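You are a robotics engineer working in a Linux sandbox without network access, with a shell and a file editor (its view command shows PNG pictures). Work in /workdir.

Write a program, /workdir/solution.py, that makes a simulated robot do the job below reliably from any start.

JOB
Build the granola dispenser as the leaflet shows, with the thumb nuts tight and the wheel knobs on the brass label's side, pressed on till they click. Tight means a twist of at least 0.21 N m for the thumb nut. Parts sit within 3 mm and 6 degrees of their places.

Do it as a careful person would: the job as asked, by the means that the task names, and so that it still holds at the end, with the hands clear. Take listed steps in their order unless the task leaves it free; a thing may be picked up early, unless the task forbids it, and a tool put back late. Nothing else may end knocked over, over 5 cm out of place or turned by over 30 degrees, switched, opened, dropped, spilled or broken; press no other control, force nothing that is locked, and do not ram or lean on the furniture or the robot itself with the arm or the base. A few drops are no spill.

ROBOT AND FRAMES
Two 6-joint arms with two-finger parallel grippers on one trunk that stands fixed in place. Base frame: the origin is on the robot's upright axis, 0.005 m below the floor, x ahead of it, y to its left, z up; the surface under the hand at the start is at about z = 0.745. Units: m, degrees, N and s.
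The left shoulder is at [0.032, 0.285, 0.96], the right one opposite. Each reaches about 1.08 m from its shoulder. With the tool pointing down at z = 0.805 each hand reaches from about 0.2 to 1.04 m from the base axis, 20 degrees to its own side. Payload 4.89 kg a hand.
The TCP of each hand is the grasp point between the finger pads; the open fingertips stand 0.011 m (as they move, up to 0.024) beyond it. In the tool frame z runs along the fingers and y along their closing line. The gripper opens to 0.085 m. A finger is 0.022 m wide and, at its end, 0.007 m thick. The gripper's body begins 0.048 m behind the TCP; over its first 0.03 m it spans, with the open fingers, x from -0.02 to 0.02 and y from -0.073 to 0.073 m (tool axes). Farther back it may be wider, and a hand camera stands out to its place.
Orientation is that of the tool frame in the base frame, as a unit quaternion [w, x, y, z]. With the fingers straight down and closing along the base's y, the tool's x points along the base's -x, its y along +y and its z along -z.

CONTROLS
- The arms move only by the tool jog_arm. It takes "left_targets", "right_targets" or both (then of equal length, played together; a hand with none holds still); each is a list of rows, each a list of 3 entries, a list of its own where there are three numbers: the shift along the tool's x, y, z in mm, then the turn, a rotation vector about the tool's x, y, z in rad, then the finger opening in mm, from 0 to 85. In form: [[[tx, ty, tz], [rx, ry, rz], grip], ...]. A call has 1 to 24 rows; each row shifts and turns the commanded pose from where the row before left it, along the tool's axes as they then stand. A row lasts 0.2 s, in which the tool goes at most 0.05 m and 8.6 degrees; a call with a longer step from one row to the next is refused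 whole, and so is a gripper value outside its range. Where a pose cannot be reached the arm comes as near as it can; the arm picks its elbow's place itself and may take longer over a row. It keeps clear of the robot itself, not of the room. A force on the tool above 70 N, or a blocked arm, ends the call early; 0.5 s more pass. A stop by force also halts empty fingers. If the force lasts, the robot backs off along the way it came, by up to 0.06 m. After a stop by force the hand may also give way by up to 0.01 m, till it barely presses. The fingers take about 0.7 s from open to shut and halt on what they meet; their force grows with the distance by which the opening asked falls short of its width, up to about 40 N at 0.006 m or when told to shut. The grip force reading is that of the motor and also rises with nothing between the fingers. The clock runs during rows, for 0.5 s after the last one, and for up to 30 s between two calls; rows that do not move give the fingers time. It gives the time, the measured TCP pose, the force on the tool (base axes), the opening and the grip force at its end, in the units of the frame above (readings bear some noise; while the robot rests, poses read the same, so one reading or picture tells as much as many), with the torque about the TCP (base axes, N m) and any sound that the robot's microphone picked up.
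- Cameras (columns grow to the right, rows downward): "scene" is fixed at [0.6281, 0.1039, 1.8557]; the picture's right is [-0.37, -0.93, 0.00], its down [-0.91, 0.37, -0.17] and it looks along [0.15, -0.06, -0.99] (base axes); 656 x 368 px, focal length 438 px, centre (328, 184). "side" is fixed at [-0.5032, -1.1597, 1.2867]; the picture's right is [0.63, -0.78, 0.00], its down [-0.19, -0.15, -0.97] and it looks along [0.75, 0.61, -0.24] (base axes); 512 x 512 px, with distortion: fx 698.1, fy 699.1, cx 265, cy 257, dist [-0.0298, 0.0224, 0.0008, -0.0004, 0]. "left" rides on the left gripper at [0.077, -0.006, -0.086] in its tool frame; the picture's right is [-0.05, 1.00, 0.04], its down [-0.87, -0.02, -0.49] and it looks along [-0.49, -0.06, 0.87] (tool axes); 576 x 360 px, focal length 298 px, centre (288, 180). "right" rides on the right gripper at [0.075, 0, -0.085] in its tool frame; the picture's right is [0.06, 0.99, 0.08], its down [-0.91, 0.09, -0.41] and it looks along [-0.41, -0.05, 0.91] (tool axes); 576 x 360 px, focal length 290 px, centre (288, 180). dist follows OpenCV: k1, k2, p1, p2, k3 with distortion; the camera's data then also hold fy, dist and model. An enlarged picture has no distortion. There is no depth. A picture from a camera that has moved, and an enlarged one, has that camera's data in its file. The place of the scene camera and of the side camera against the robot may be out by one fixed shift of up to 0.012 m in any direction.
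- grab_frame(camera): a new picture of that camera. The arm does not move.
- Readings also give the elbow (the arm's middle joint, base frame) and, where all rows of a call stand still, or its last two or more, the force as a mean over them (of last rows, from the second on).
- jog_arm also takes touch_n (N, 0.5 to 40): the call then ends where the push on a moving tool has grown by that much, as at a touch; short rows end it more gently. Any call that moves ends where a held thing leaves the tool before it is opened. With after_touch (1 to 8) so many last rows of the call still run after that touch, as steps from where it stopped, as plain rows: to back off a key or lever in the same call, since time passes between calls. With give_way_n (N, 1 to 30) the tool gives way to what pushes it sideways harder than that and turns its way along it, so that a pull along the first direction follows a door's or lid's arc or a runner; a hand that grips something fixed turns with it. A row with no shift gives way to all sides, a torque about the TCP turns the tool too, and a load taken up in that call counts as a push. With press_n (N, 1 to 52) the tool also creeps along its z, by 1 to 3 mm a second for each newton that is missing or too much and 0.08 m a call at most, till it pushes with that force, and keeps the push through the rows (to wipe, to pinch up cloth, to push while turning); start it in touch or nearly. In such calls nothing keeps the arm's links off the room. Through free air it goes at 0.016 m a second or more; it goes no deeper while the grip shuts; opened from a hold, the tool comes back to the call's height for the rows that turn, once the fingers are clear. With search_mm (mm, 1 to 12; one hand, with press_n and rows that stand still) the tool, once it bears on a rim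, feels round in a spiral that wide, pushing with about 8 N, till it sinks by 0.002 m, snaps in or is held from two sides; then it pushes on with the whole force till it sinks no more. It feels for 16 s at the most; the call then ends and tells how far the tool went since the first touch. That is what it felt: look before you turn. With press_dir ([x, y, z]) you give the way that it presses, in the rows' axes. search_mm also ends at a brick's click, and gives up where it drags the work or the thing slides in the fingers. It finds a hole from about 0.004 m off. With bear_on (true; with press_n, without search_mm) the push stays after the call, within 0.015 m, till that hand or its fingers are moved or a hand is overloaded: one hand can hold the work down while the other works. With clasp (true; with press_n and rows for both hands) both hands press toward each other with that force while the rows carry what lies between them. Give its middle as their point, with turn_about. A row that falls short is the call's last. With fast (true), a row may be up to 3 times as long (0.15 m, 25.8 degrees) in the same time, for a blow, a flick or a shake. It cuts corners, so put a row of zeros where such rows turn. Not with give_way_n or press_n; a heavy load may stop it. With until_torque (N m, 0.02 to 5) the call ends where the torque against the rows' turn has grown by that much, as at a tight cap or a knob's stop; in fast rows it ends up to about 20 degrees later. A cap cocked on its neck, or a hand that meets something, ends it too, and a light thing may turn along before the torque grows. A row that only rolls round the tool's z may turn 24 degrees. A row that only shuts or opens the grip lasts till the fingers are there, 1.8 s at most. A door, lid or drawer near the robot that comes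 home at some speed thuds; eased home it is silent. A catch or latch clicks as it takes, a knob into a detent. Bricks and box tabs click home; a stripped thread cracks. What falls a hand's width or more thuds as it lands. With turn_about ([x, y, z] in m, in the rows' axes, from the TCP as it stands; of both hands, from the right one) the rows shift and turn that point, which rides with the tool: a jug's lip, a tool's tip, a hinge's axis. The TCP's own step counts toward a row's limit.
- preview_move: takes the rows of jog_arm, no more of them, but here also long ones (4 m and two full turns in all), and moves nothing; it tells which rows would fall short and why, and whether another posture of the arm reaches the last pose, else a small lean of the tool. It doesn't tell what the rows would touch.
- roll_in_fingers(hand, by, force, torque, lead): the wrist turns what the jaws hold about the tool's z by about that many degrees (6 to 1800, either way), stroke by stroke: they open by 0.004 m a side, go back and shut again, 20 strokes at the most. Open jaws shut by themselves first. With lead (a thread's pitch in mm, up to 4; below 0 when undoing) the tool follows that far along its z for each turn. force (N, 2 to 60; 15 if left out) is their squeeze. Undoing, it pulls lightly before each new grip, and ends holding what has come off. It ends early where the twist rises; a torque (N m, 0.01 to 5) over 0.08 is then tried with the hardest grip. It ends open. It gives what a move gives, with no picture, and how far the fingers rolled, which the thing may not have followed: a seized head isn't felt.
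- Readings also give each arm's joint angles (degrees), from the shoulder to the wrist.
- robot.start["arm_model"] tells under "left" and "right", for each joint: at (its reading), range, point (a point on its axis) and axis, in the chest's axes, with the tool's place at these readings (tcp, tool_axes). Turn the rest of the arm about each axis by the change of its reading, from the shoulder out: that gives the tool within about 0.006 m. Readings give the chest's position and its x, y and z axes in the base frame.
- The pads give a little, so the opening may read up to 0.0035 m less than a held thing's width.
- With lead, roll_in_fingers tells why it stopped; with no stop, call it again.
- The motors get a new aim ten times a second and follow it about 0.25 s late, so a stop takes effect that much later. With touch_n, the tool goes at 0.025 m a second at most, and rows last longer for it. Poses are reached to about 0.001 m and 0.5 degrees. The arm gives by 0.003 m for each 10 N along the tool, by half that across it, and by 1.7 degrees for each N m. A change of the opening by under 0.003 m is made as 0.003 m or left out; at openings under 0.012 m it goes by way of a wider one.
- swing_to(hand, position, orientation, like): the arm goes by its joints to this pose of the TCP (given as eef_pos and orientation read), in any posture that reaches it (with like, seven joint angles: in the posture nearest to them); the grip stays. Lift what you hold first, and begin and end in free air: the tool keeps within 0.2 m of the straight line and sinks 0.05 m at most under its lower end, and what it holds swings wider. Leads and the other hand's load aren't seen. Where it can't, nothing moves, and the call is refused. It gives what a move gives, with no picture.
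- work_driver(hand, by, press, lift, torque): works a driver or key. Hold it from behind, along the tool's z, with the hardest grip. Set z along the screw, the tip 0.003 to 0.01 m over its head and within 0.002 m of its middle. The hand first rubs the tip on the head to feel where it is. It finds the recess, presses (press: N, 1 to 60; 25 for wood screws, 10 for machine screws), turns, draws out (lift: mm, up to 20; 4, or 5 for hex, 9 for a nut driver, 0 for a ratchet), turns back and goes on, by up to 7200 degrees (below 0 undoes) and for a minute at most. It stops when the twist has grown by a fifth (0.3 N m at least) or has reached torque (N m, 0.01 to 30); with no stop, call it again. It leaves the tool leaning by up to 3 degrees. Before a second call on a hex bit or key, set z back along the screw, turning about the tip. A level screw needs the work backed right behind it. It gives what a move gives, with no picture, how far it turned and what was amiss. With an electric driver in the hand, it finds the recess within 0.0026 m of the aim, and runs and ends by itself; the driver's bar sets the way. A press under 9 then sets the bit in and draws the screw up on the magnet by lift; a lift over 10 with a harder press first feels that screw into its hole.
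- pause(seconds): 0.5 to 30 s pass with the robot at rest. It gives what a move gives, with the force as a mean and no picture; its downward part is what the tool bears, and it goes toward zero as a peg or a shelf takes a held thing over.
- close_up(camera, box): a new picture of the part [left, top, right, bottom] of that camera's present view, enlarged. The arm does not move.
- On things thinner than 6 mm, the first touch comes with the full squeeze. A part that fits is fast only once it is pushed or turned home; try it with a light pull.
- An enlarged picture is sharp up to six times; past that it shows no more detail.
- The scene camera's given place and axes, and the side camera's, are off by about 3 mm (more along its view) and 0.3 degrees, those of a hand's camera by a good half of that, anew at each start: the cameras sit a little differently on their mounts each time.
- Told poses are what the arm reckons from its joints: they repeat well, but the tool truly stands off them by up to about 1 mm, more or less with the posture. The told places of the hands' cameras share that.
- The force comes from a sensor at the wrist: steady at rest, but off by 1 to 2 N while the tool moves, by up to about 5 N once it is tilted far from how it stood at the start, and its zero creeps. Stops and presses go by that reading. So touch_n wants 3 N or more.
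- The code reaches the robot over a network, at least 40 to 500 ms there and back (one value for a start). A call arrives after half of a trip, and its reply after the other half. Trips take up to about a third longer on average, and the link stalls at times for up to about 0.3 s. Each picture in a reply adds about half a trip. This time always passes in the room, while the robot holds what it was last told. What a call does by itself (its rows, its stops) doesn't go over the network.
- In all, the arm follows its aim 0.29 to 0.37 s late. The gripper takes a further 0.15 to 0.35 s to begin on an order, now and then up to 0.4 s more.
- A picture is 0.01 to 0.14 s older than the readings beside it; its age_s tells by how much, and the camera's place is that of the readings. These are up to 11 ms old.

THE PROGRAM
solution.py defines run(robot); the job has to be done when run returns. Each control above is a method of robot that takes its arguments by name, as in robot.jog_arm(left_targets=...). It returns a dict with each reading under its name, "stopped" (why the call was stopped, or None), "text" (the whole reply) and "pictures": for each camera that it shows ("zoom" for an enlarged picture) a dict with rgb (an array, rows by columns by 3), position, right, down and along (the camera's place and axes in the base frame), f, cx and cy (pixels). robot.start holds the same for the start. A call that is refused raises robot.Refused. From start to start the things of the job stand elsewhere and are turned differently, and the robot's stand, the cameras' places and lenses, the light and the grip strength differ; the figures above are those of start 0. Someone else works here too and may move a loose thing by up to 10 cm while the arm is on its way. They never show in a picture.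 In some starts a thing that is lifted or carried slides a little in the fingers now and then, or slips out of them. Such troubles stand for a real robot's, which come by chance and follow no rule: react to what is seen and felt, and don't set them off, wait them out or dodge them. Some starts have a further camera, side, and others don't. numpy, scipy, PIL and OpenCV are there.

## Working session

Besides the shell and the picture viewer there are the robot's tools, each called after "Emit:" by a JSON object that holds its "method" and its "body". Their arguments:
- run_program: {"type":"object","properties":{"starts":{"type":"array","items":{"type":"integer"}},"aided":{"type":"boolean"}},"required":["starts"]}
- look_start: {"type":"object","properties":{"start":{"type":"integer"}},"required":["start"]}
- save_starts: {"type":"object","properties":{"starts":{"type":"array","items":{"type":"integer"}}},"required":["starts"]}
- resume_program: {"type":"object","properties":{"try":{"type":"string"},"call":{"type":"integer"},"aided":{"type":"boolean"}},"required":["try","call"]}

Start 0 reads:
time_s: 0.0
left_eef_pos: [0.65, 0.1613, 1.0368]
left_orientation: [0.001, 0.0, 1.0, 0.0]
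left_ft_force: [0.0, 0.0, 0.0]
left_moment: [0.0, 0.0, 0.0]
left_gripper_width: 0.0853
left_grasp_force: 0.1
left_joint angles: [11.7, 20.1, 0.0, 81.7, 101.9, 90.0, 11.7]
left_elbow: [0.2021, 0.3843, 1.3592]
right_eef_pos: [0.5689, -0.3219, 1.0808]
right_orientation: [0.0, 0.0, 1.0, 0.001]
right_ft_force: [0.0, 0.0, 0.0]
right_moment: [0.0, 0.0, 0.0]
right_gripper_width: 0.0853
right_grasp_force: 0.1
right_joint angles: [-4.1, 1.7, 0.0, 97.4, 99.1, 89.9, -4.1]
right_elbow: [0.074, -0.4141, 1.385]
chest position: [-0.0001, 0.0, 0.9599]
chest axes: [[1.0, 0.0003, 0.0], [-0.0003, 1.0, 0.0], [0.0, 0.0, 1.0]]
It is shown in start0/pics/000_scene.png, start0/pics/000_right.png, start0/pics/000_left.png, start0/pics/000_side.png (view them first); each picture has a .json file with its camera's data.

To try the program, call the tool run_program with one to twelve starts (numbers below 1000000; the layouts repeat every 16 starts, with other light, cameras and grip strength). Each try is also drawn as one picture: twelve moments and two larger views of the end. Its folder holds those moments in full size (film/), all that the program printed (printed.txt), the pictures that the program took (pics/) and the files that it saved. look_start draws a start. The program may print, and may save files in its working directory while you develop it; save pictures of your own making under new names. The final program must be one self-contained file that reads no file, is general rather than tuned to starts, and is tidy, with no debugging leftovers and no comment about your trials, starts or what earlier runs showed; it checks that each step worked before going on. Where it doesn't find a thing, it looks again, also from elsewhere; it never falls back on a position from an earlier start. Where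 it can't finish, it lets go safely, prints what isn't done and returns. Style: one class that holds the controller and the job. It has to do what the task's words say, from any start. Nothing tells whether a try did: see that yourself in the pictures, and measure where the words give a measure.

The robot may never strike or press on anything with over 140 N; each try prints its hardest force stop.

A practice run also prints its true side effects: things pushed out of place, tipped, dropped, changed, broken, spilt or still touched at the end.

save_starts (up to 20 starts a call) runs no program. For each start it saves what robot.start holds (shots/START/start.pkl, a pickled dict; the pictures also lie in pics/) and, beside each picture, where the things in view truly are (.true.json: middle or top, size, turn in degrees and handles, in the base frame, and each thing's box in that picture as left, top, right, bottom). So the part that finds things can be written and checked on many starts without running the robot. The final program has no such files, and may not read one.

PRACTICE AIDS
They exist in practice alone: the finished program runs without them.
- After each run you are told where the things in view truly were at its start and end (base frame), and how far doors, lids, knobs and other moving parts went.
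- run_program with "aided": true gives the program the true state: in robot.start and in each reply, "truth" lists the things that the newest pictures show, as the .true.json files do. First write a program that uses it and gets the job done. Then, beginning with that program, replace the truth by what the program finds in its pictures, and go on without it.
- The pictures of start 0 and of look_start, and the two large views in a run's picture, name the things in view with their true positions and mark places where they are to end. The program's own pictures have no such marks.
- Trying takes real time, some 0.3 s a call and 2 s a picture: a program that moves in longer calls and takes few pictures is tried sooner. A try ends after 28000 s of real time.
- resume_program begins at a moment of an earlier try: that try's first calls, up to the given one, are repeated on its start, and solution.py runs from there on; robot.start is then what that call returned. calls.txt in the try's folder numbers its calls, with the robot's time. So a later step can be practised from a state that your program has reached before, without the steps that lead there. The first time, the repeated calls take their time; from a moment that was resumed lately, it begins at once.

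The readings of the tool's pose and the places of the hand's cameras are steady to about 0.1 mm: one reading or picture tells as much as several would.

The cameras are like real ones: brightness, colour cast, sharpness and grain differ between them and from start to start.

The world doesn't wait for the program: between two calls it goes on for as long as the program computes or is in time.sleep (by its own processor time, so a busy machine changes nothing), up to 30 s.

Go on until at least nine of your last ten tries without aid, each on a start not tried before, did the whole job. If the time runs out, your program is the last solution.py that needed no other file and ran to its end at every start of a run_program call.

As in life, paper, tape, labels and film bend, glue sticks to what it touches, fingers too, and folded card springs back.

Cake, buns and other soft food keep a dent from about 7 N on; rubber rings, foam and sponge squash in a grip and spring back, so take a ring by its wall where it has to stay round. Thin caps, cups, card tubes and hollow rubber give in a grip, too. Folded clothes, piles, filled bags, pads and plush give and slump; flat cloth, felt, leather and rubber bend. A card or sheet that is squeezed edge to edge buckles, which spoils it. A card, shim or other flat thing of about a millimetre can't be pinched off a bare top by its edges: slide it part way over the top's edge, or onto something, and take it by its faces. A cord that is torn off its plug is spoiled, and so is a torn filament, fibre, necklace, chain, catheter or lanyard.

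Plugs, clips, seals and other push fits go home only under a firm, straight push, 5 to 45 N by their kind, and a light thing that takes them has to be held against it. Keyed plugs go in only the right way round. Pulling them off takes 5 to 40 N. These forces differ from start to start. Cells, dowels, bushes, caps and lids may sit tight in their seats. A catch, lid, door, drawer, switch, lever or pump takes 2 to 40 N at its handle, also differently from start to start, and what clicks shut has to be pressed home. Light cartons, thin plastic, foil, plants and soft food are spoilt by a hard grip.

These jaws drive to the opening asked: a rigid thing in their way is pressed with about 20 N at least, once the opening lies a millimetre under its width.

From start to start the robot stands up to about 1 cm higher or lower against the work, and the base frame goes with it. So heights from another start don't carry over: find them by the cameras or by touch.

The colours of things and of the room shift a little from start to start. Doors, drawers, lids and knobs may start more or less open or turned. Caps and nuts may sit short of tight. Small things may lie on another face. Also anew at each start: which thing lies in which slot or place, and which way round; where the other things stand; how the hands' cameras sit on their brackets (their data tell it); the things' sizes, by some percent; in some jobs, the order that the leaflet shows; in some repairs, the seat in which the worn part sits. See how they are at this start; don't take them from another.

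```bash
cd /workdir; ls -laR . | head -50; cat start0/pics/*.json; nproc; free -g
```

```text
.:
total 16
drwxr-xr-x  4 agent agent 4096 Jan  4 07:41 .
drwxr-xr-x 22 root  root  4096 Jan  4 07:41 ..
drwxr-xr-x  2 agent agent 4096 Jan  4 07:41 pics
drwxr-xr-x  3 agent agent 4096 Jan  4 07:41 start0

./pics:
total 8
drwxr-xr-x 2 agent agent 4096 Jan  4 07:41 .
drwxr-xr-x 4 agent agent 4096 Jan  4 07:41 ..

./start0:
total 12
drwxr-xr-x 3 agent agent 4096 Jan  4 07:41 .
drwxr-xr-x 4 agent agent 4096 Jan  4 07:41 ..
drwxr-xr-x 2 agent agent 4096 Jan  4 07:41 pics

./start0/pics:
total 1372
drwxr-xr-x 2 agent agent   4096 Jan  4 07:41 .
drwxr-xr-x 3 agent agent   4096 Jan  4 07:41 ..
-rw-r--r-- 1 agent agent    198 Jan  1  1970 000_left.json
-rw-r--r-- 1 agent agent 304931 Jan  1  1970 000_left.png
-rw-r--r-- 1 agent agent    199 Jan  1  1970 000_right.json
-rw-r--r-- 1 agent agent 299588 Jan  1  1970 000_right.png
-rw-r--r-- 1 agent agent    199 Jan  1  1970 000_scene.json
-rw-r--r-- 1 agent agent 380415 Jan  1  1970 000_scene.png
-rw-r--r-- 1 agent agent    279 Jan  1  1970 000_side.json
-rw-r--r-- 1 agent agent 385956 Jan  1  1970 000_side.png
{"position": [0.5732, 0.156, 1.1236], "right": [0.0474, 0.9979, -0.0452], "down": [0.8697, -0.019, 0.4932], "along": [0.4914, -0.0627, -0.8687], "f": 297.9, "cx": 288.0, "cy": 180.0, "age_s": 0.052}{"position": [0.4929, -0.322, 1.1649], "right": [-0.0652, 0.9947, -0.0788], "down": [0.9074, 0.092, 0.4103], "along": [0.4154, -0.0448, -0.9086], "f": 289.9, "cx": 288.0, "cy": 180.0, "age_s": 0.022}{"position": [0.6281, 0.1039, 1.8557], "right": [-0.3746, -0.9272, 0.0], "down": [-0.9144, 0.3695, -0.1653], "along": [0.1533, -0.0619, -0.9862], "f": 437.9, "cx": 328.0, "cy": 184.0, "age_s": 0.067}{"position": [-0.5032, -1.1597, 1.2867], "right":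 [0.6288, -0.7776, 0.0], "down": [-0.1877, -0.1518, -0.9704], "along": [0.7546, 0.6102, -0.2414], "f": 698.1, "cx": 265.0, "cy": 257.0, "fy": 699.1, "dist": [-0.0298, 0.0224, 0.0008, -0.0004, 0], "model": "radial", "age_s": 0.057}2
               total        used        free      shared  buff/cache   available
Mem:               3           0           3           0           0           3
Swap:              0           0           0
```

View /workdir/start0/pics/000_scene.png

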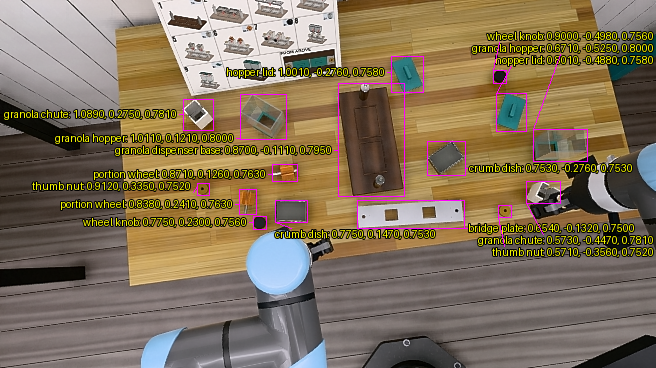

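View /workdir/start0/pics/000_right.png

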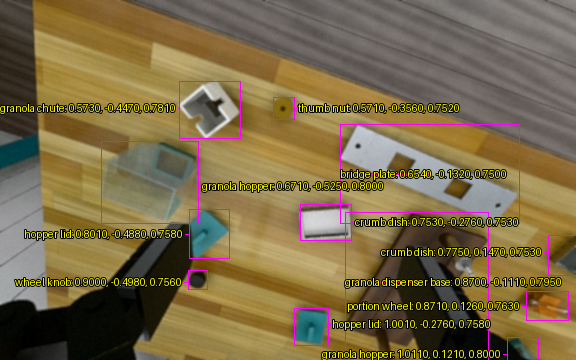

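View /workdir/start0/pics/000_left.png

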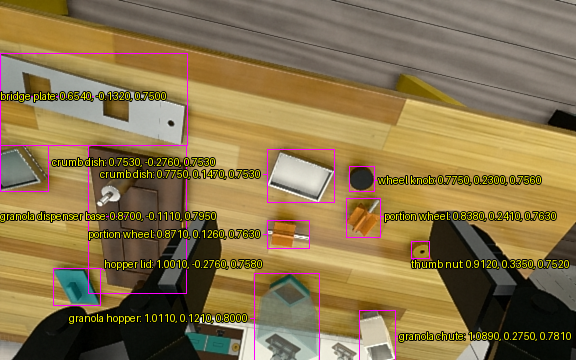

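View /workdir/start0/pics/000_side.png

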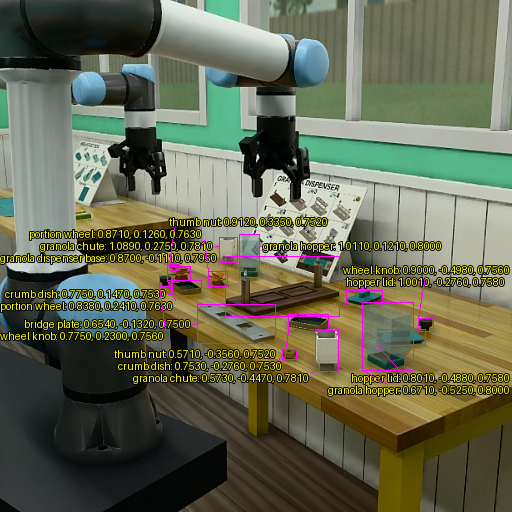

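Emit:
{"method": "save_starts", "body": {"starts": [0,1,2,3,4,5,6,7,8,9,10,11,12,13,14,15]}}

```text
shots/0: start.pkl, pics/000_scene.true.json, pics/000_right.true.json, pics/000_left.true.json, pics/000_side.true.json
shots/1: start.pkl, pics/000_scene.true.json, pics/000_right.true.json, pics/000_left.true.json, pics/000_side.true.json
shots/2: start.pkl, pics/000_scene.true.json, pics/000_right.true.json, pics/000_left.true.json, pics/000_side.true.json
shots/3: start.pkl, pics/000_scene.true.json, pics/000_right.true.json, pics/000_left.true.json, pics/000_side.true.json
shots/4: start.pkl, pics/000_scene.true.json, pics/000_right.true.json, pics/000_left.true.json, pics/000_side.true.json
shots/5: start.pkl, pics/000_scene.true.json, pics/000_right.true.json, pics/000_left.true.json, pics/000_side.true.json
shots/6: start.pkl, pics/000_scene.true.json, pics/000_right.true.json, pics/000_left.true.json, pics/000_side.true.json
shots/7: start.pkl, pics/000_scene.true.json, pics/000_right.true.json, pics/000_left.true.json, pics/000_side.true.json
shots/8: start.pkl, pics/000_scene.true.json, pics/000_right.true.json, pics/000_left.true.json, pics/000_side.true.json
shots/9: start.pkl, pics/000_scene.true.json, pics/000_right.true.json, pics/000_left.true.json, pics/000_side.true.json
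shots/10: start.pkl, pics/000_scene.true.json, pics/000_right.true.json, pics/000_left.true.json, pics/000_side.true.json
shots/11: start.pkl, pics/000_scene.true.json, pics/000_right.true.json, pics/000_left.true.json, pics/000_side.true.json
shots/12: start.pkl, pics/000_scene.true.json, pics/000_right.true.json, pics/000_left.true.json, pics/000_side.true.json
shots/13: start.pkl, pics/000_scene.true.json, pics/000_right.true.json, pics/000_left.true.json, pics/000_side.true.json
shots/14: start.pkl, pics/000_scene.true.json, pics/000_right.true.json, pics/000_left.true.json, pics/000_side.true.json
shots/15: start.pkl, pics/000_scene.true.json, pics/000_right.true.json, pics/000_left.true.json, pics/000_side.true.json
```

```bash
cd /workdir; ls -la shots/0 shots/0/pics; cat shots/0/pics/000_scene.true.json; python3 -c "
import pickle
d=pickle.load(open('shots/0/start.pkl','rb'))
for k,v in d.items():
    if k=='pictures':
        for c,p in v.items(): print(c,{kk:(vv if kk!='rgb' else vv.shape) for kk,vv in p.items()})
    else: print(k,repr(v))
"; python3 --version; python3 -c "import cv2,scipy,numpy;print(cv2.__version__,scipy.__version__,numpy.__version__)"; pip list 2>/dev/null; which gcc g++ cc
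```

```text
shots/0:
total 2708
drwxr-xr-x  3 agent agent    4096 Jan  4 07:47 .
drwxr-xr-x 18 agent agent    4096 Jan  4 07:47 ..
drwxr-xr-x  2 agent agent    4096 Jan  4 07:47 pics
-rw-r--r--  1 agent agent 2759972 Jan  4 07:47 start.pkl

shots/0/pics:
total 1340
drwxr-xr-x 2 agent agent   4096 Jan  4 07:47 .
drwxr-xr-x 3 agent agent   4096 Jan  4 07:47 ..
-rw-r--r-- 1 agent agent    198 Jan  1  1970 000_left.json
-rw-r--r-- 1 agent agent 296603 Jan  1  1970 000_left.png
-rw-r--r-- 1 agent agent   2654 Jan  1  1970 000_left.true.json
-rw-r--r-- 1 agent agent    199 Jan  1  1970 000_right.json
-rw-r--r-- 1 agent agent 291300 Jan  1  1970 000_right.png
-rw-r--r-- 1 agent agent   2689 Jan  1  1970 000_right.true.json
-rw-r--r-- 1 agent agent    199 Jan  1  1970 000_scene.json
-rw-r--r-- 1 agent agent 356947 Jan  1  1970 000_scene.png
-rw-r--r-- 1 agent agent   2799 Jan  1  1970 000_scene.true.json
-rw-r--r-- 1 agent agent    279 Jan  1  1970 000_side.json
-rw-r--r-- 1 agent agent 375242 Jan  1  1970 000_side.png
-rw-r--r-- 1 agent agent   2807 Jan  1  1970 000_side.true.json
{"time_s": 0.0, "things": [{"name": "granola dispenser base", "centre": [0.87, -0.111, 0.795], "size": [0.276, 0.133, 0.101], "yaw": 166.0, "tilt": 0, "foot_top_z": [0.745, 0.846], "box": [338, 83, 404, 196]}, {"name": "bridge plate", "centre": [0.654, -0.132, 0.75], "size": [0.267, 0.055, 0.009], "yaw": -108.0, "tilt": 0, "foot_top_z": [0.745, 0.754], "box": [357, 200, 464, 228]}, {"name": "crumb dish", "centre": [0.775, 0.147, 0.753], "size": [0.079, 0.055, 0.015], "yaw": -113.0, "tilt": 0, "foot_top_z": [0.745, 0.76], "box": [275, 200, 307, 222]}, {"name": "granola chute", "centre": [1.089, 0.275, 0.781], "size": [0.051, 0.041, 0.071], "yaw": 21.0, "tilt": 0, "foot_top_z": [0.745, 0.816], "box": [183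, 99, 213, 130]}, {"name": "portion wheel", "centre": [0.838, 0.241, 0.763], "size": [0.039, 0.036, 0.065], "yaw": -118.0, "tilt": 90, "foot_top_z": [0.745, 0.781], "box": [239, 189, 256, 214]}, {"name": "granola hopper", "centre": [1.011, 0.121, 0.8], "size": [0.088, 0.055, 0.111], "yaw": 37.0, "tilt": 0, "foot_top_z": [0.745, 0.856], "box": [240, 94, 286, 139]}, {"name": "hopper lid", "centre": [0.801, -0.488, 0.758], "size": [0.09, 0.056, 0.025], "yaw": -43.0, "tilt": 0, "foot_top_z": [0.745, 0.77], "box": [496, 93, 526, 131]}, {"name": "crumb dish", "centre": [0.753, -0.276, 0.753], "size": [0.079, 0.055, 0.015], "yaw": -79.0, "tilt": 0, "foot_top_z": [0.745, 0.76], "box": [427, 141, 465, 175]}, {"name": "granola chute", "centre": [0.573, -0.447, 0.781], "size": [0.051, 0.041, 0.071], "yaw": -141.0, "tilt": 0, "foot_top_z": [0.745, 0.816], "box": [526, 181, 560, 203]}, {"name": "portion wheel", "centre": [0.871, 0.126, 0.763], "size": [0.039, 0.036, 0.065], "yaw": 168.0, "tilt": 90, "foot_top_z": [0.745, 0.781], "box": [272, 164, 297, 181]}, {"name": "granola hopper", "centre": [0.671, -0.525, 0.8], "size": [0.088, 0.055, 0.111], "yaw": 70.0, "tilt": 0, "foot_top_z": [0.745, 0.856], "box": [533, 129, 587, 161]}, {"name": "hopper lid", "centre": [1.001, -0.276, 0.758], "size": [0.09, 0.056, 0.025], "yaw": 178.0, "tilt": 0, "foot_top_z": [0.745, 0.77], "box": [391, 56, 423, 92]}, {"name": "thumb nut", "centre": [0.912, 0.335, 0.752], "size": [0.028, 0.028, 0.014], "yaw": -67.0, "tilt": 0, "foot_top_z": [0.745, 0.759], "box": [197, 183, 209, 195]}, {"name": "wheel knob", "centre": [0.775, 0.23, 0.756], "size": [0.032, 0.032, 0.023], "yaw": 77.0, "tilt": 0, "foot_top_z": [0.745, 0.768], "box": [253, 216, 266, 229]}, {"name": "thumb nut", "centre": [0.571, -0.356, 0.752],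 "size": [0.028, 0.028, 0.014], "yaw": -83.0, "tilt": 0, "foot_top_z": [0.745, 0.759], "box": [498, 205, 511, 217]}, {"name": "wheel knob", "centre": [0.9, -0.498, 0.756], "size": [0.032, 0.032, 0.023], "yaw": 172.0, "tilt": 0, "foot_top_z": [0.745, 0.768], "box": [493, 70, 506, 83]}]}stopped None
text 'time_s: 0.0\nleft_eef_pos: [0.65, 0.1613, 1.0368]\nleft_orientation: [0.001, 0.0, 1.0, 0.0]\nleft_ft_force: [0.0, 0.0, 0.0]\nleft_moment: [0.0, 0.0, 0.0]\nleft_gripper_width: 0.0853\nleft_grasp_force: 0.1\nleft_joint angles: [11.7, 20.1, 0.0, 81.7, 101.9, 90.0, 11.7]\nleft_elbow: [0.2021, 0.3843, 1.3592]\nright_eef_pos: [0.5689, -0.3219, 1.0808]\nright_orientation: [0.0, 0.0, 1.0, 0.001]\nright_ft_force: [0.0, 0.0, 0.0]\nright_moment: [0.0, 0.0, 0.0]\nright_gripper_width: 0.0853\nright_grasp_force: 0.1\nright_joint angles: [-4.1, 1.7, 0.0, 97.4, 99.1, 89.9, -4.1]\nright_elbow: [0.074, -0.4141, 1.385]\nchest position: [-0.0001, 0.0, 0.9599]\nchest axes: [[1.0, 0.0003, 0.0], [-0.0003, 1.0, 0.0], [0.0, 0.0, 1.0]]'
time_s 0.0
left_eef_pos [0.65, 0.1613, 1.0368]
left_orientation [0.001, 0.0, 1.0, 0.0]
left_ft_force [0.0, 0.0, 0.0]
left_moment [0.0, 0.0, 0.0]
left_gripper_width 0.0853
left_grasp_force 0.1
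left_joint angles [11.7, 20.1, 0.0, 81.7, 101.9, 90.0, 11.7]
left_elbow [0.2021, 0.3843, 1.3592]
right_eef_pos [0.5689, -0.3219, 1.0808]
right_orientation [0.0, 0.0, 1.0, 0.001]
right_ft_force [0.0, 0.0, 0.0]
right_moment [0.0, 0.0, 0.0]
right_gripper_width 0.0853
right_grasp_force 0.1
right_joint angles [-4.1, 1.7, 0.0, 97.4, 99.1, 89.9, -4.1]
right_elbow [0.074, -0.4141, 1.385]
chest position [-0.0001, 0.0, 0.9599]
chest axes [[1.0, 0.0003, 0.0], [-0.0003, 1.0, 0.0], [0.0, 0.0, 1.0]]
scene {'position': array([0.6281, 0.1039, 1.8557]), 'right': array([-0.3746, -0.9272,  0.    ]), 'down': array([-0.9144,  0.3695, -0.1653]), 'along': array([ 0.1533, -0.0619, -0.9862]), 'f': 437.9, 'cx': 328.0, 'cy': 184.0, 'age_s': 0.067, 'rgb': (368, 656, 3)}
right {'position': array([ 0.4929, -0.322 ,  1.1649]), 'right': array([-0.0652,  0.9947, -0.0788]), 'down': array([0.9074, 0.092 , 0.4103]), 'along': array([ 0.4154, -0.0448, -0.9086]), 'f': 289.9, 'cx': 288.0, 'cy': 180.0, 'age_s': 0.022, 'rgb': (360, 576, 3)}
left {'position': array([0.5732, 0.156 , 1.1236]), 'right': array([ 0.0474,  0.9979, -0.0452]), 'down': array([ 0.8697, -0.019 ,  0.4932]), 'along': array([ 0.4914, -0.0627, -0.8687]), 'f': 297.9, 'cx': 288.0, 'cy': 180.0, 'age_s': 0.052, 'rgb': (360, 576, 3)}
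side {'position': array([-0.5032, -1.1597,  1.2867]), 'right': array([ 0.6288, -0.7776,  0.    ]), 'down': array([-0.1877, -0.1518, -0.9704]), 'along': array([ 0.7546,  0.6102, -0.2414]), 'f': 698.1, 'cx': 265.0, 'cy': 257.0, 'fy': 699.1, 'dist': array([-0.0298,  0.0224,  0.0008, -0.0004,  0.    ]), 'model': 'radial', 'age_s': 0.057, 'rgb': (512, 512, 3)}
arm_model {'left': {'at': [11.7, 20.14, 0.0, 81.68, 101.89, 90.01, 11.67], 'range': [[-170.0, 170.0], [-95.0, 112.0], [0.0, 0.0], [2.0, 164.0], [-66.0, 273.0], [-170.0, 170.0], [-175.0, 175.0]], 'point': [[0.06, 0.42, 0.0], [0.032, 0.2849, 0.0], [0.032, 0.2849, 0.0], [0.2019, 0.3835, 0.399], [0.5776, 0.3057, 0.3187], [0.5518, 0.1813, 0.3187], [0.6499, 0.161, 0.2189]], 'axis': [[0.0, 0.0, -1.0], [0.2028, 0.9792, 0.0], [0.0, 0.0, 0.0], [0.2028, 0.9792, 0.0], [-0.2028, -0.9792, 0.0], [0.9792, -0.2028, 0.0012], [-0.0012, 0.0, 1.0]], 'slides': [False, False, False, False, False, False, False], 'tcp': [0.65, 0.161, 0.0768], 'tool_axes': [[-1.0, 0.0005, -0.0012], [0.0005, 1.0, 0.0], [0.0012, 0.0, -1.0]]}, 'right': {'at': [-4.14, 1.75, 0.0, 97.35, 99.14, 89.92, -4.14], 'range': [[-170.0, 170.0], [-95.0, 112.0], [0.0, 0.0], [2.0, 164.0], [-66.0, 273.0], [-170.0, 170.0], [-175.0, 175.0]], 'point': [[0.06, -0.42, 0.0], [0.07, -0.2824, 0.0], [0.07, -0.2824, 0.0], [0.0734, -0.414, 0.4248], [0.4595, -0.4419, 0.3628], [0.4687, -0.3152, 0.3628], [0.5685, -0.3223, 0.2629]], 'axis': [[0.0, 0.0, 1.0], [0.0721, 0.9974, 0.0], [0.0, 0.0, 0.0], [0.0721, 0.9974, 0.0], [-0.0721, -0.9974, 0.0], [-0.9974, 0.0721, -0.0007], [0.0008, 0.0013, -1.0]], 'slides': [False, False, False, False, False, False, False], 'tcp': [0.5686, -0.3221, 0.1208], 'tool_axes': [[-1.0, -0.0001, -0.0008], [-0.0001, 1.0, 0.0013], [0.0008, 0.0013, -1.0]]}}
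Python 3.13.15
4.12.0 1.16.1 2.3.5which: no gcc in (/usr/local/sbin:/usr/local/bin:/usr/sbin:/usr/bin:/sbin:/bin)
which: no g++ in (/usr/local/sbin:/usr/local/bin:/usr/sbin:/usr/bin:/sbin:/bin)
which: no cc in (/usr/local/sbin:/usr/local/bin:/usr/sbin:/usr/bin:/sbin:/bin)
```

```bash
cd /workdir; mkdir -p v dev; cat > dev/mont.py <<'E'
import cv2,numpy as np,sys
def mont(ims,cols):
    h=max(i.shape[0] for i in ims);w=max(i.shape[1] for i in ims)
    rows=(len(ims)+cols-1)//cols
    o=np.zeros((rows*h,cols*w,3),np.uint8)
    for k,i in enumerate(ims):
        o[k//cols*h:k//cols*h+i.shape[0],k%cols*w:k%cols*w+i.shape[1]]=i
    return o
if __name__=='__main__':
    out=sys.argv[1];cols=int(sys.argv[2])
    ims=[]
    for f in sys.argv[3:]:
        i=cv2.imread(f); cv2.putText(i,f[-28:],(3,12),0,0.4,(0,255,255),1); ims.append(i)
    cv2.imwrite(out,mont(ims,cols))
E
python3 dev/mont.py v/a.png 3 shots/{0,1,2,3,4,5,6,7,8}/pics/000_scene.png; python3 dev/mont.py v/b.png 3 shots/{9,10,11,12,13,14,15}/pics/000_scene.png
```

```text
(no output)
```

View /workdir/v/a.png

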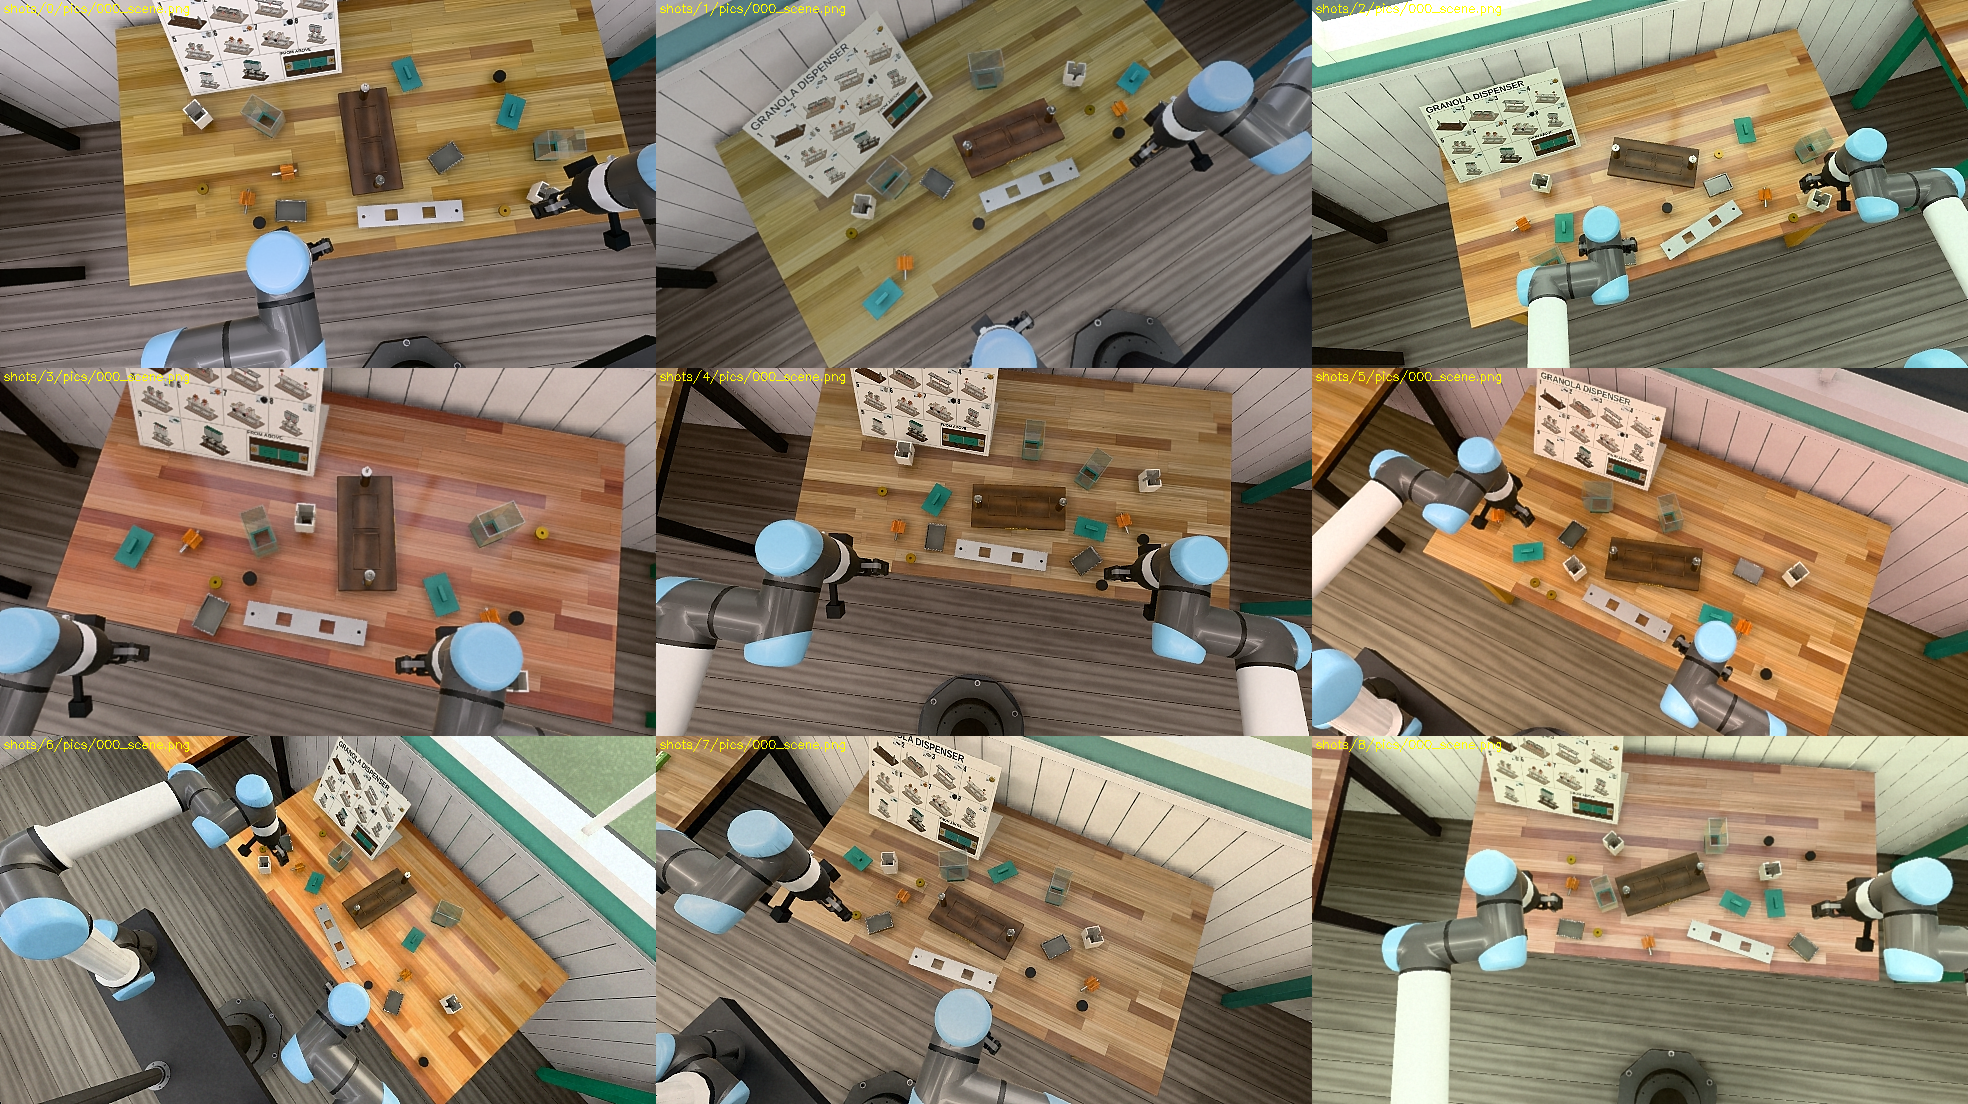

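View /workdir/v/b.png

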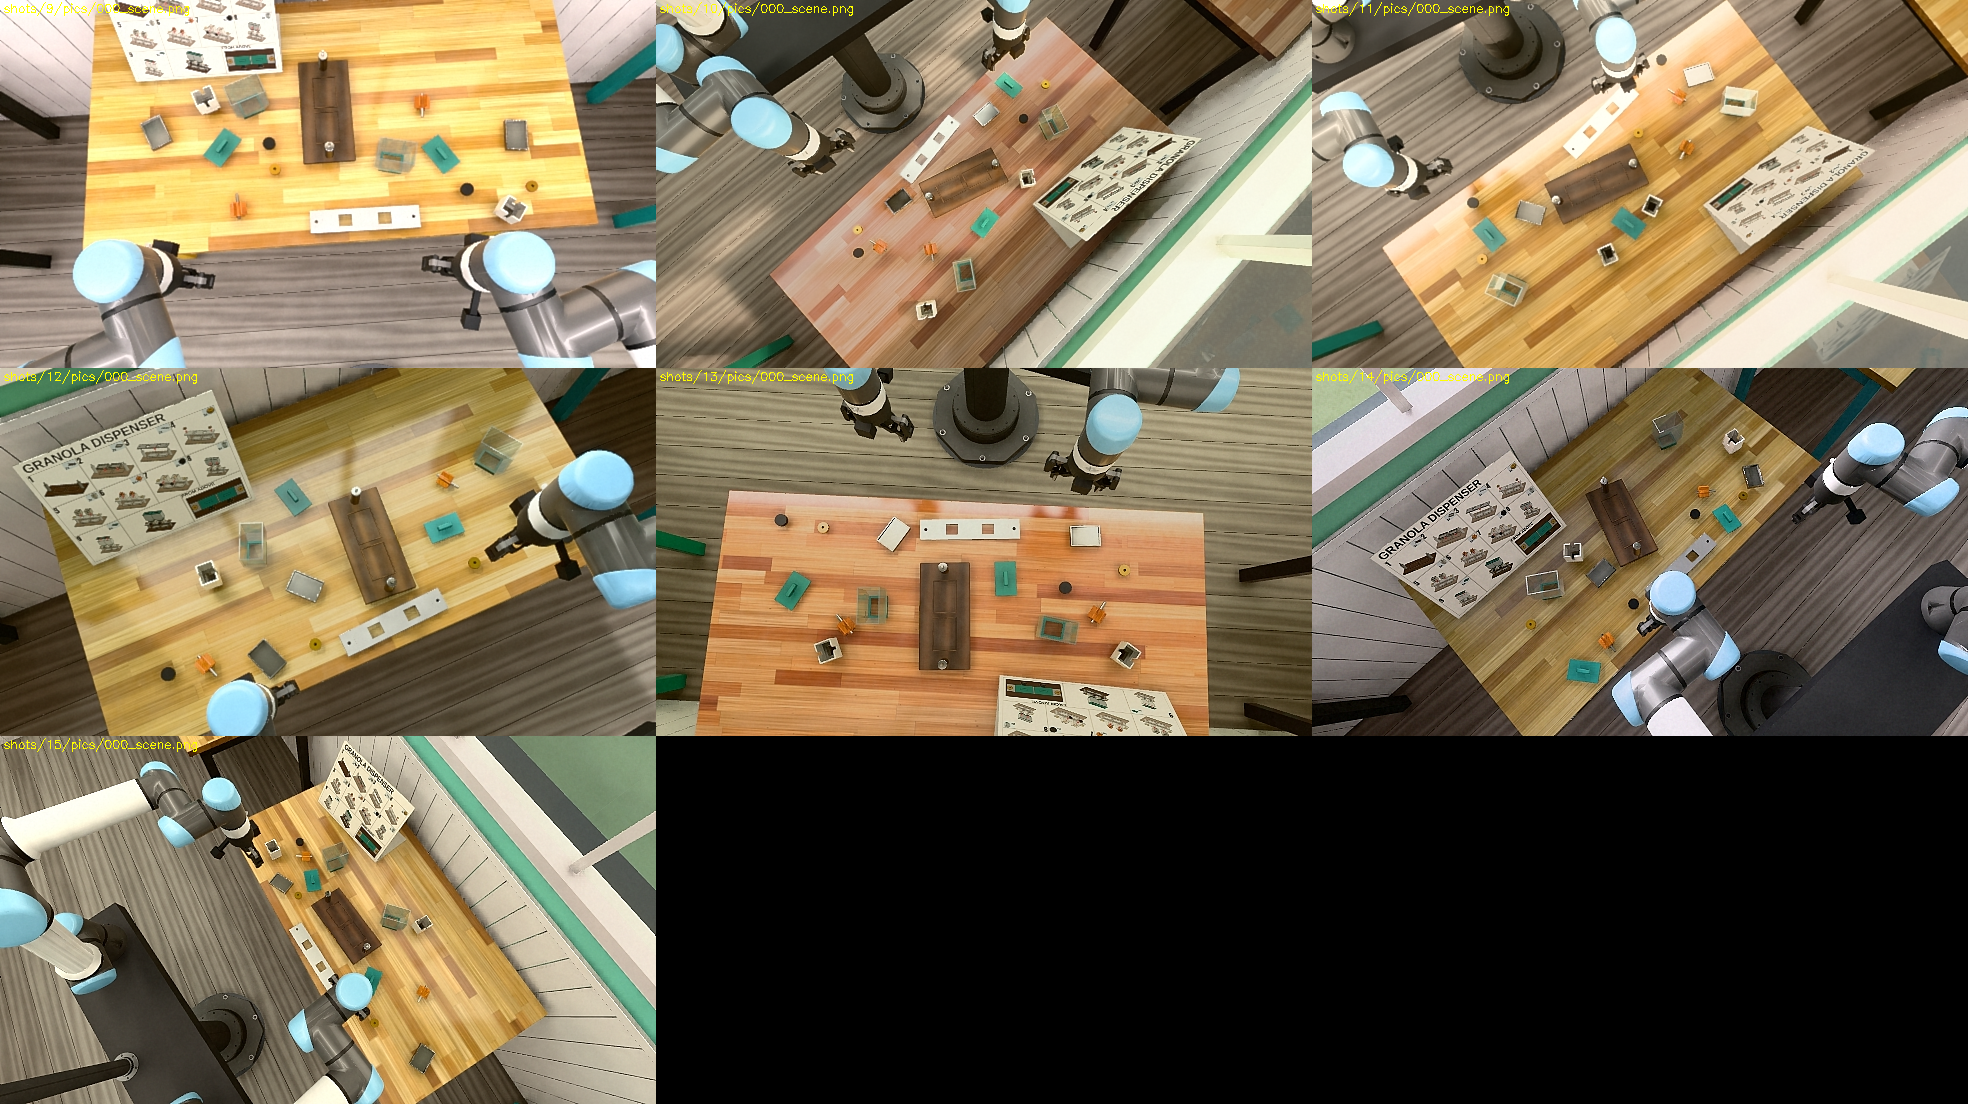

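```bash
cd /workdir; cat > dev/tr.py <<'E'
import json,glob,pickle,numpy as np
for s in range(16):
    T={}
    for f in glob.glob(f'shots/{s}/pics/*.true.json'):
        for t in json.load(open(f))['things']:
            T[(t['name'],tuple(t['centre']))]=t
    d=pickle.load(open(f'shots/{s}/start.pkl','rb'))
    print('START',s,d['left_eef_pos'],d['right_eef_pos'],d['chest position'],{c:(p['rgb'].shape[:2],p['f']) for c,p in d['pictures'].items()}, d['pictures']['scene']['position'],len(T))
    seen=set()
    for k in sorted(T):
        t=T[k]
        if s<3 or 'base' in t['name']: print('   ',t['name'],t['centre'],t['size'],t['yaw'],t['tilt'],t['foot_top_z'],{a:b for a,b in t.items() if a not in('name','centre','size','yaw','tilt','foot_top_z','box')})
E
python3 dev/tr.py
cat > solution.py <<'E'
import numpy as np, cv2
def run(robot):
    p=robot.start['pictures']['scene']
    for i,b in enumerate([[0,20,260,200],[0,40,130,130],[120,15,250,105],[20,110,150,200],[130,85,260,175]]):
        r=robot.close_up(camera='scene',box=b)
        print(r['text'], {k:(v if k!='rgb' else v.shape) for k,v in r['pictures']['zoom'].items()})
    for t in robot.start['truth'] if isinstance(robot.start['truth'],list) else []:
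        print(t)
    print(robot.start['truth'])
    print([m for m in dir(robot) if not m.startswith('_')])
E
```

```text
START 0 [0.65, 0.1613, 1.0368] [0.5689, -0.3219, 1.0808] [-0.0001, 0.0, 0.9599] {'scene': ((368, 656), 437.9), 'right': ((360, 576), 289.9), 'left': ((360, 576), 297.9), 'side': ((512, 512), 698.1)} [0.6281 0.1039 1.8557] 16
    bridge plate [0.654, -0.132, 0.75] [0.267, 0.055, 0.009] -108.0 0 [0.745, 0.754] {}
    crumb dish [0.753, -0.276, 0.753] [0.079, 0.055, 0.015] -79.0 0 [0.745, 0.76] {}
    crumb dish [0.775, 0.147, 0.753] [0.079, 0.055, 0.015] -113.0 0 [0.745, 0.76] {}
    granola chute [0.573, -0.447, 0.781] [0.051, 0.041, 0.071] -141.0 0 [0.745, 0.816] {}
    granola chute [1.089, 0.275, 0.781] [0.051, 0.041, 0.071] 21.0 0 [0.745, 0.816] {}
    granola dispenser base [0.87, -0.111, 0.795] [0.276, 0.133, 0.101] 166.0 0 [0.745, 0.846] {}
    granola hopper [0.671, -0.525, 0.8] [0.088, 0.055, 0.111] 70.0 0 [0.745, 0.856] {}
    granola hopper [1.011, 0.121, 0.8] [0.088, 0.055, 0.111] 37.0 0 [0.745, 0.856] {}
    hopper lid [0.801, -0.488, 0.758] [0.09, 0.056, 0.025] -43.0 0 [0.745, 0.77] {}
    hopper lid [1.001, -0.276, 0.758] [0.09, 0.056, 0.025] 178.0 0 [0.745, 0.77] {}
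    portion wheel [0.838, 0.241, 0.763] [0.039, 0.036, 0.065] -118.0 90 [0.745, 0.781] {}
    portion wheel [0.871, 0.126, 0.763] [0.039, 0.036, 0.065] 168.0 90 [0.745, 0.781] {}
    thumb nut [0.571, -0.356, 0.752] [0.028, 0.028, 0.014] -83.0 0 [0.745, 0.759] {}
    thumb nut [0.912, 0.335, 0.752] [0.028, 0.028, 0.014] -67.0 0 [0.745, 0.759] {}
    wheel knob [0.775, 0.23, 0.756] [0.032, 0.032, 0.023] 77.0 0 [0.745, 0.768] {}
    wheel knob [0.9, -0.498, 0.756] [0.032, 0.032, 0.023] 172.0 0 [0.745, 0.768] {}
START 1 [0.5139, 0.3025, 1.038] [0.6035, -0.1986, 1.0134] [-0.0001, 0.0001, 0.9598] {'scene': ((368, 656), 421.9), 'right': ((360, 576), 266.4), 'left': ((360, 576), 304.8), 'side': ((512, 512), 535.8)} [0.5892 0.2734 1.8597] 16
    bridge plate [0.74, -0.011, 0.746] [0.278, 0.057, 0.01] 73.0 0 [0.741, 0.751] {}
    crumb dish [0.651, -0.442, 0.749] [0.082, 0.057, 0.016] -64.0 0 [0.741, 0.757] {}
    crumb dish [0.903, 0.182, 0.749] [0.082, 0.057, 0.016] 18.0 0 [0.741, 0.757] {}
    granola chute [0.904, -0.311, 0.778] [0.053, 0.043, 0.074] 43.0 0 [0.741, 0.816] {}
    granola chute [0.961, 0.373, 0.778] [0.053, 0.043, 0.074] 135.0 0 [0.741, 0.816] {}
    granola dispenser base [0.883, -0.054, 0.793] [0.288, 0.138, 0.105] -105.0 0 [0.741, 0.846] {}
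    granola hopper [0.97, 0.277, 0.799] [0.092, 0.057, 0.116] 101.0 0 [0.741, 0.857] {}
    granola hopper [1.063, -0.117, 0.799] [0.092, 0.057, 0.116] 60.0 0 [0.741, 0.857] {}
    hopper lid [0.747, 0.476, 0.754] [0.094, 0.059, 0.026] -83.0 0 [0.741, 0.768] {}
    hopper lid [0.797, -0.458, 0.754] [0.094, 0.059, 0.026] 103.0 0 [0.741, 0.768] {}
    portion wheel [0.741, -0.352, 0.76] [0.041, 0.037, 0.068] -100.0 90 [0.741, 0.778] {}
    portion wheel [0.775, 0.384, 0.76] [0.041, 0.037, 0.068] -125.0 90 [0.741, 0.778] {}
    thumb nut [0.801, -0.289, 0.748] [0.029, 0.029, 0.015] 1.0 0 [0.741, 0.756] {}
    thumb nut [0.935, 0.444, 0.748] [0.029, 0.029, 0.015] -5.0 0 [0.741, 0.756] {}
    wheel knob [0.698, -0.301, 0.753] [0.033, 0.033, 0.024] -33.0 0 [0.741, 0.765] {}
    wheel knob [0.743, 0.166, 0.753] [0.033, 0.033, 0.024] -108.0 0 [0.741, 0.765] {}
START 2 [0.5669, 0.3206, 0.9885] [0.6879, -0.2585, 1.0078] [-0.0, -0.0, 0.96] {'scene': ((368, 656), 505.5), 'right': ((360, 576), 263.0), 'left': ((360, 576), 268.6), 'side': ((512, 512), 674.4)} [0.2869 0.2616 2.2695] 16
    bridge plate [0.667, 0.039, 0.748] [0.275, 0.056, 0.01] -62.0 0 [0.743, 0.753] {}
    crumb dish [0.615, 0.279, 0.751] [0.081, 0.056, 0.015] 0.0 0 [0.743, 0.759] {}
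    crumb dish [0.807, -0.031, 0.751] [0.081, 0.056, 0.015] 106.0 0 [0.743, 0.759] {}
    granola chute [0.717, -0.327, 0.78] [0.052, 0.043, 0.073] -118.0 0 [0.743, 0.817] {}
    granola chute [0.849, 0.526, 0.78] [0.052, 0.043, 0.073] 75.0 0 [0.743, 0.817] {}
    granola dispenser base [0.904, 0.167, 0.795] [0.284, 0.137, 0.103] 76.0 0 [0.743, 0.847] {}
    granola hopper [0.586, 0.504, 0.8] [0.091, 0.056, 0.114] 112.0 0 [0.743, 0.857] {}
    granola hopper [0.891, -0.336, 0.8] [0.091, 0.056, 0.114] 109.0 0 [0.743, 0.857] {}
    hopper lid [0.708, 0.465, 0.756] [0.093, 0.058, 0.026] -1.0 0 [0.743, 0.769] {}
    hopper lid [0.993, -0.147, 0.756] [0.093, 0.058, 0.026] 4.0 0 [0.743, 0.769] {}
    portion wheel [0.724, 0.598, 0.762] [0.041, 0.037, 0.067] -152.0 90 [0.743, 0.78] {}
    portion wheel [0.751, -0.173, 0.762] [0.041, 0.037, 0.067] -95.0 90 [0.743, 0.78] {}
    thumb nut [0.679, -0.25, 0.751] [0.029, 0.029, 0.015] 20.0 0 [0.743, 0.758] {}
    thumb nut [0.914, -0.048, 0.751] [0.029, 0.029, 0.015] 29.0 0 [0.743, 0.758] {}
    wheel knob [0.663, 0.403, 0.755] [0.033, 0.033, 0.023] 154.0 0 [0.743, 0.767] {}
    wheel knob [0.743, 0.14, 0.755] [0.033, 0.033, 0.023] 38.0 0 [0.743, 0.767] {}
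START 3 [0.6283, 0.1247, 1.0356] [0.6048, -0.4215, 1.0484] [0.0001, 0.0, 0.9601] {'scene': ((368, 656), 505.5), 'right': ((360, 576), 258.3), 'left': ((360, 576), 289.2), 'side': ((512, 512), 421.6)} [ 0.5669 -0.2409  1.9158] 16
    granola dispenser base [0.941, -0.336, 0.786] [0.292, 0.14, 0.106] 0.0 0 [0.733, 0.839] {}
START 4 [0.6104, 0.2068, 1.0879] [0.6176, -0.3861, 1.0058] [-0.0001, -0.0, 0.9601] {'scene': ((368, 656), 381.7), 'right': ((360, 576), 304.4), 'left': ((360, 576), 326.0), 'side': ((512, 512), 403.4)} [ 0.5332 -0.0611  1.8608] 16
    granola dispenser base [0.849, -0.152, 0.787] [0.284, 0.136, 0.103] -91.0 0 [0.736, 0.839] {}
START 5 [0.6554, 0.3366, 1.0697] [0.6177, -0.2441, 1.0111] [0.0, -0.0, 0.9601] {'scene': ((368, 656), 505.5), 'right': ((360, 576), 276.0), 'left': ((360, 576), 269.2), 'side': ((512, 512), 712.1)} [ 0.4022 -0.2243  2.2164] 16
    granola dispenser base [0.84, 0.025, 0.786] [0.289, 0.139, 0.105] -64.0 0 [0.733, 0.838] {}
START 6 [0.6458, 0.2922, 1.0611] [0.5216, -0.2047, 1.0673] [0.0002, -0.0001, 0.96] {'scene': ((368, 656), 306.8), 'right': ((360, 576), 280.8), 'left': ((360, 576), 281.5), 'side': ((512, 512), 464.0)} [ 0.4767 -0.1922  1.9282] 16
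    granola dispenser base [0.924, 0.031, 0.801] [0.282, 0.136, 0.103] 176.0 0 [0.75, 0.853] {}
START 7 [0.5578, 0.3487, 1.0726] [0.5574, -0.0628, 1.0389] [0.0001, -0.0001, 0.9599] {'scene': ((368, 656), 346.8), 'right': ((360, 576), 300.7), 'left': ((360, 576), 312.5), 'side': ((512, 512), 705.1)} [ 0.5413 -0.1128  1.8033] 16
    granola dispenser base [0.817, 0.15, 0.799] [0.281, 0.135, 0.102] -79.0 0 [0.748, 0.85] {}
START 8 [0.6939, 0.371, 1.0615] [0.6731, -0.3239, 1.0804] [-0.0002, 0.0002, 0.9601] {'scene': ((368, 656), 395.4), 'right': ((360, 576), 283.8), 'left': ((360, 576), 282.1), 'side': ((512, 512), 417.2)} [0.5038 0.1296 1.9595] 16
    granola dispenser base [0.834, 0.053, 0.796] [0.275, 0.132, 0.1] -72.0 0 [0.745, 0.846] {}
START 9 [0.4742, 0.5234, 1.0479] [0.5602, 0.0229, 1.0429] [0.0, -0.0001, 0.9599] {'scene': ((368, 656), 456.8), 'right': ((360, 576), 311.0), 'left': ((360, 576), 265.2), 'side': ((512, 512), 412.3)} [0.4933 0.2528 1.8885] 16
    granola dispenser base [0.956, 0.328, 0.783] [0.29, 0.139, 0.106] -168.0 0 [0.73, 0.836] {}
START 10 [0.6461, 0.3214, 0.9793] [0.6337, -0.2071, 1.0601] [-0.0002, -0.0002, 0.96] {'scene': ((368, 656), 336.0), 'right': ((360, 576), 319.9), 'left': ((360, 576), 319.5), 'side': ((512, 512), 591.1)} [ 1.0036 -0.0238  1.8708] 16
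    granola dispenser base [0.825, 0.025, 0.785] [0.278, 0.134, 0.101] -100.0 0 [0.734, 0.835] {}
START 11 [0.6571, 0.2712, 1.0497] [0.6632, -0.2508, 1.0689] [0.0, -0.0001, 0.9601] {'scene': ((368, 656), 505.5), 'right': ((360, 576), 298.4), 'left': ((360, 576), 266.0), 'side': ((512, 512), 697.4)} [1.0024 0.1443 2.27  ] 16
    granola dispenser base [0.818, 0.09, 0.783] [0.291, 0.14, 0.106] -92.0 0 [0.731, 0.836] {}
START 12 [0.5889, 0.1738, 0.9754] [0.6251, -0.3558, 1.0763] [0.0001, -0.0002, 0.9601] {'scene': ((368, 656), 505.5), 'right': ((360, 576), 262.4), 'left': ((360, 576), 273.4), 'side': ((512, 512), 499.5)} [0.5527 0.0612 1.9327] 16
    granola dispenser base [0.816, -0.201, 0.78] [0.275, 0.132, 0.1] -8.0 0 [0.73, 0.83] {}
START 13 [0.5575, 0.3534, 1.0378] [0.5547, -0.0806, 1.0075] [-0.0001, -0.0002, 0.9601] {'scene': ((368, 656), 448.0), 'right': ((360, 576), 287.1), 'left': ((360, 576), 307.3), 'side': ((512, 512), 495.6)} [0.8924 0.248  1.9371] 16
    granola dispenser base [0.907, 0.144, 0.79] [0.281, 0.135, 0.102] 17.0 0 [0.739, 0.841] {}
START 14 [0.5582, 0.27, 0.9809] [0.5315, -0.1786, 1.0418] [-0.0001, 0.0001, 0.96] {'scene': ((368, 656), 369.4), 'right': ((360, 576), 293.3), 'left': ((360, 576), 262.1), 'side': ((512, 512), 559.6)} [0.4931 0.3993 1.8832] 16
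    granola dispenser base [0.908, 0.148, 0.785] [0.289, 0.139, 0.105] 168.0 0 [0.733, 0.838] {}
START 15 [0.6581, 0.2356, 1.0629] [0.6179, -0.2964, 1.0027] [0.0001, -0.0001, 0.96] {'scene': ((368, 656), 311.9), 'right': ((360, 576), 278.0), 'left': ((360, 576), 316.0), 'side': ((512, 512), 684.4)} [ 0.5401 -0.2976  1.9388] 16
    granola dispenser base [0.817, -0.075, 0.792] [0.294, 0.141, 0.107] -94.0 0 [0.739, 0.846] {}
```

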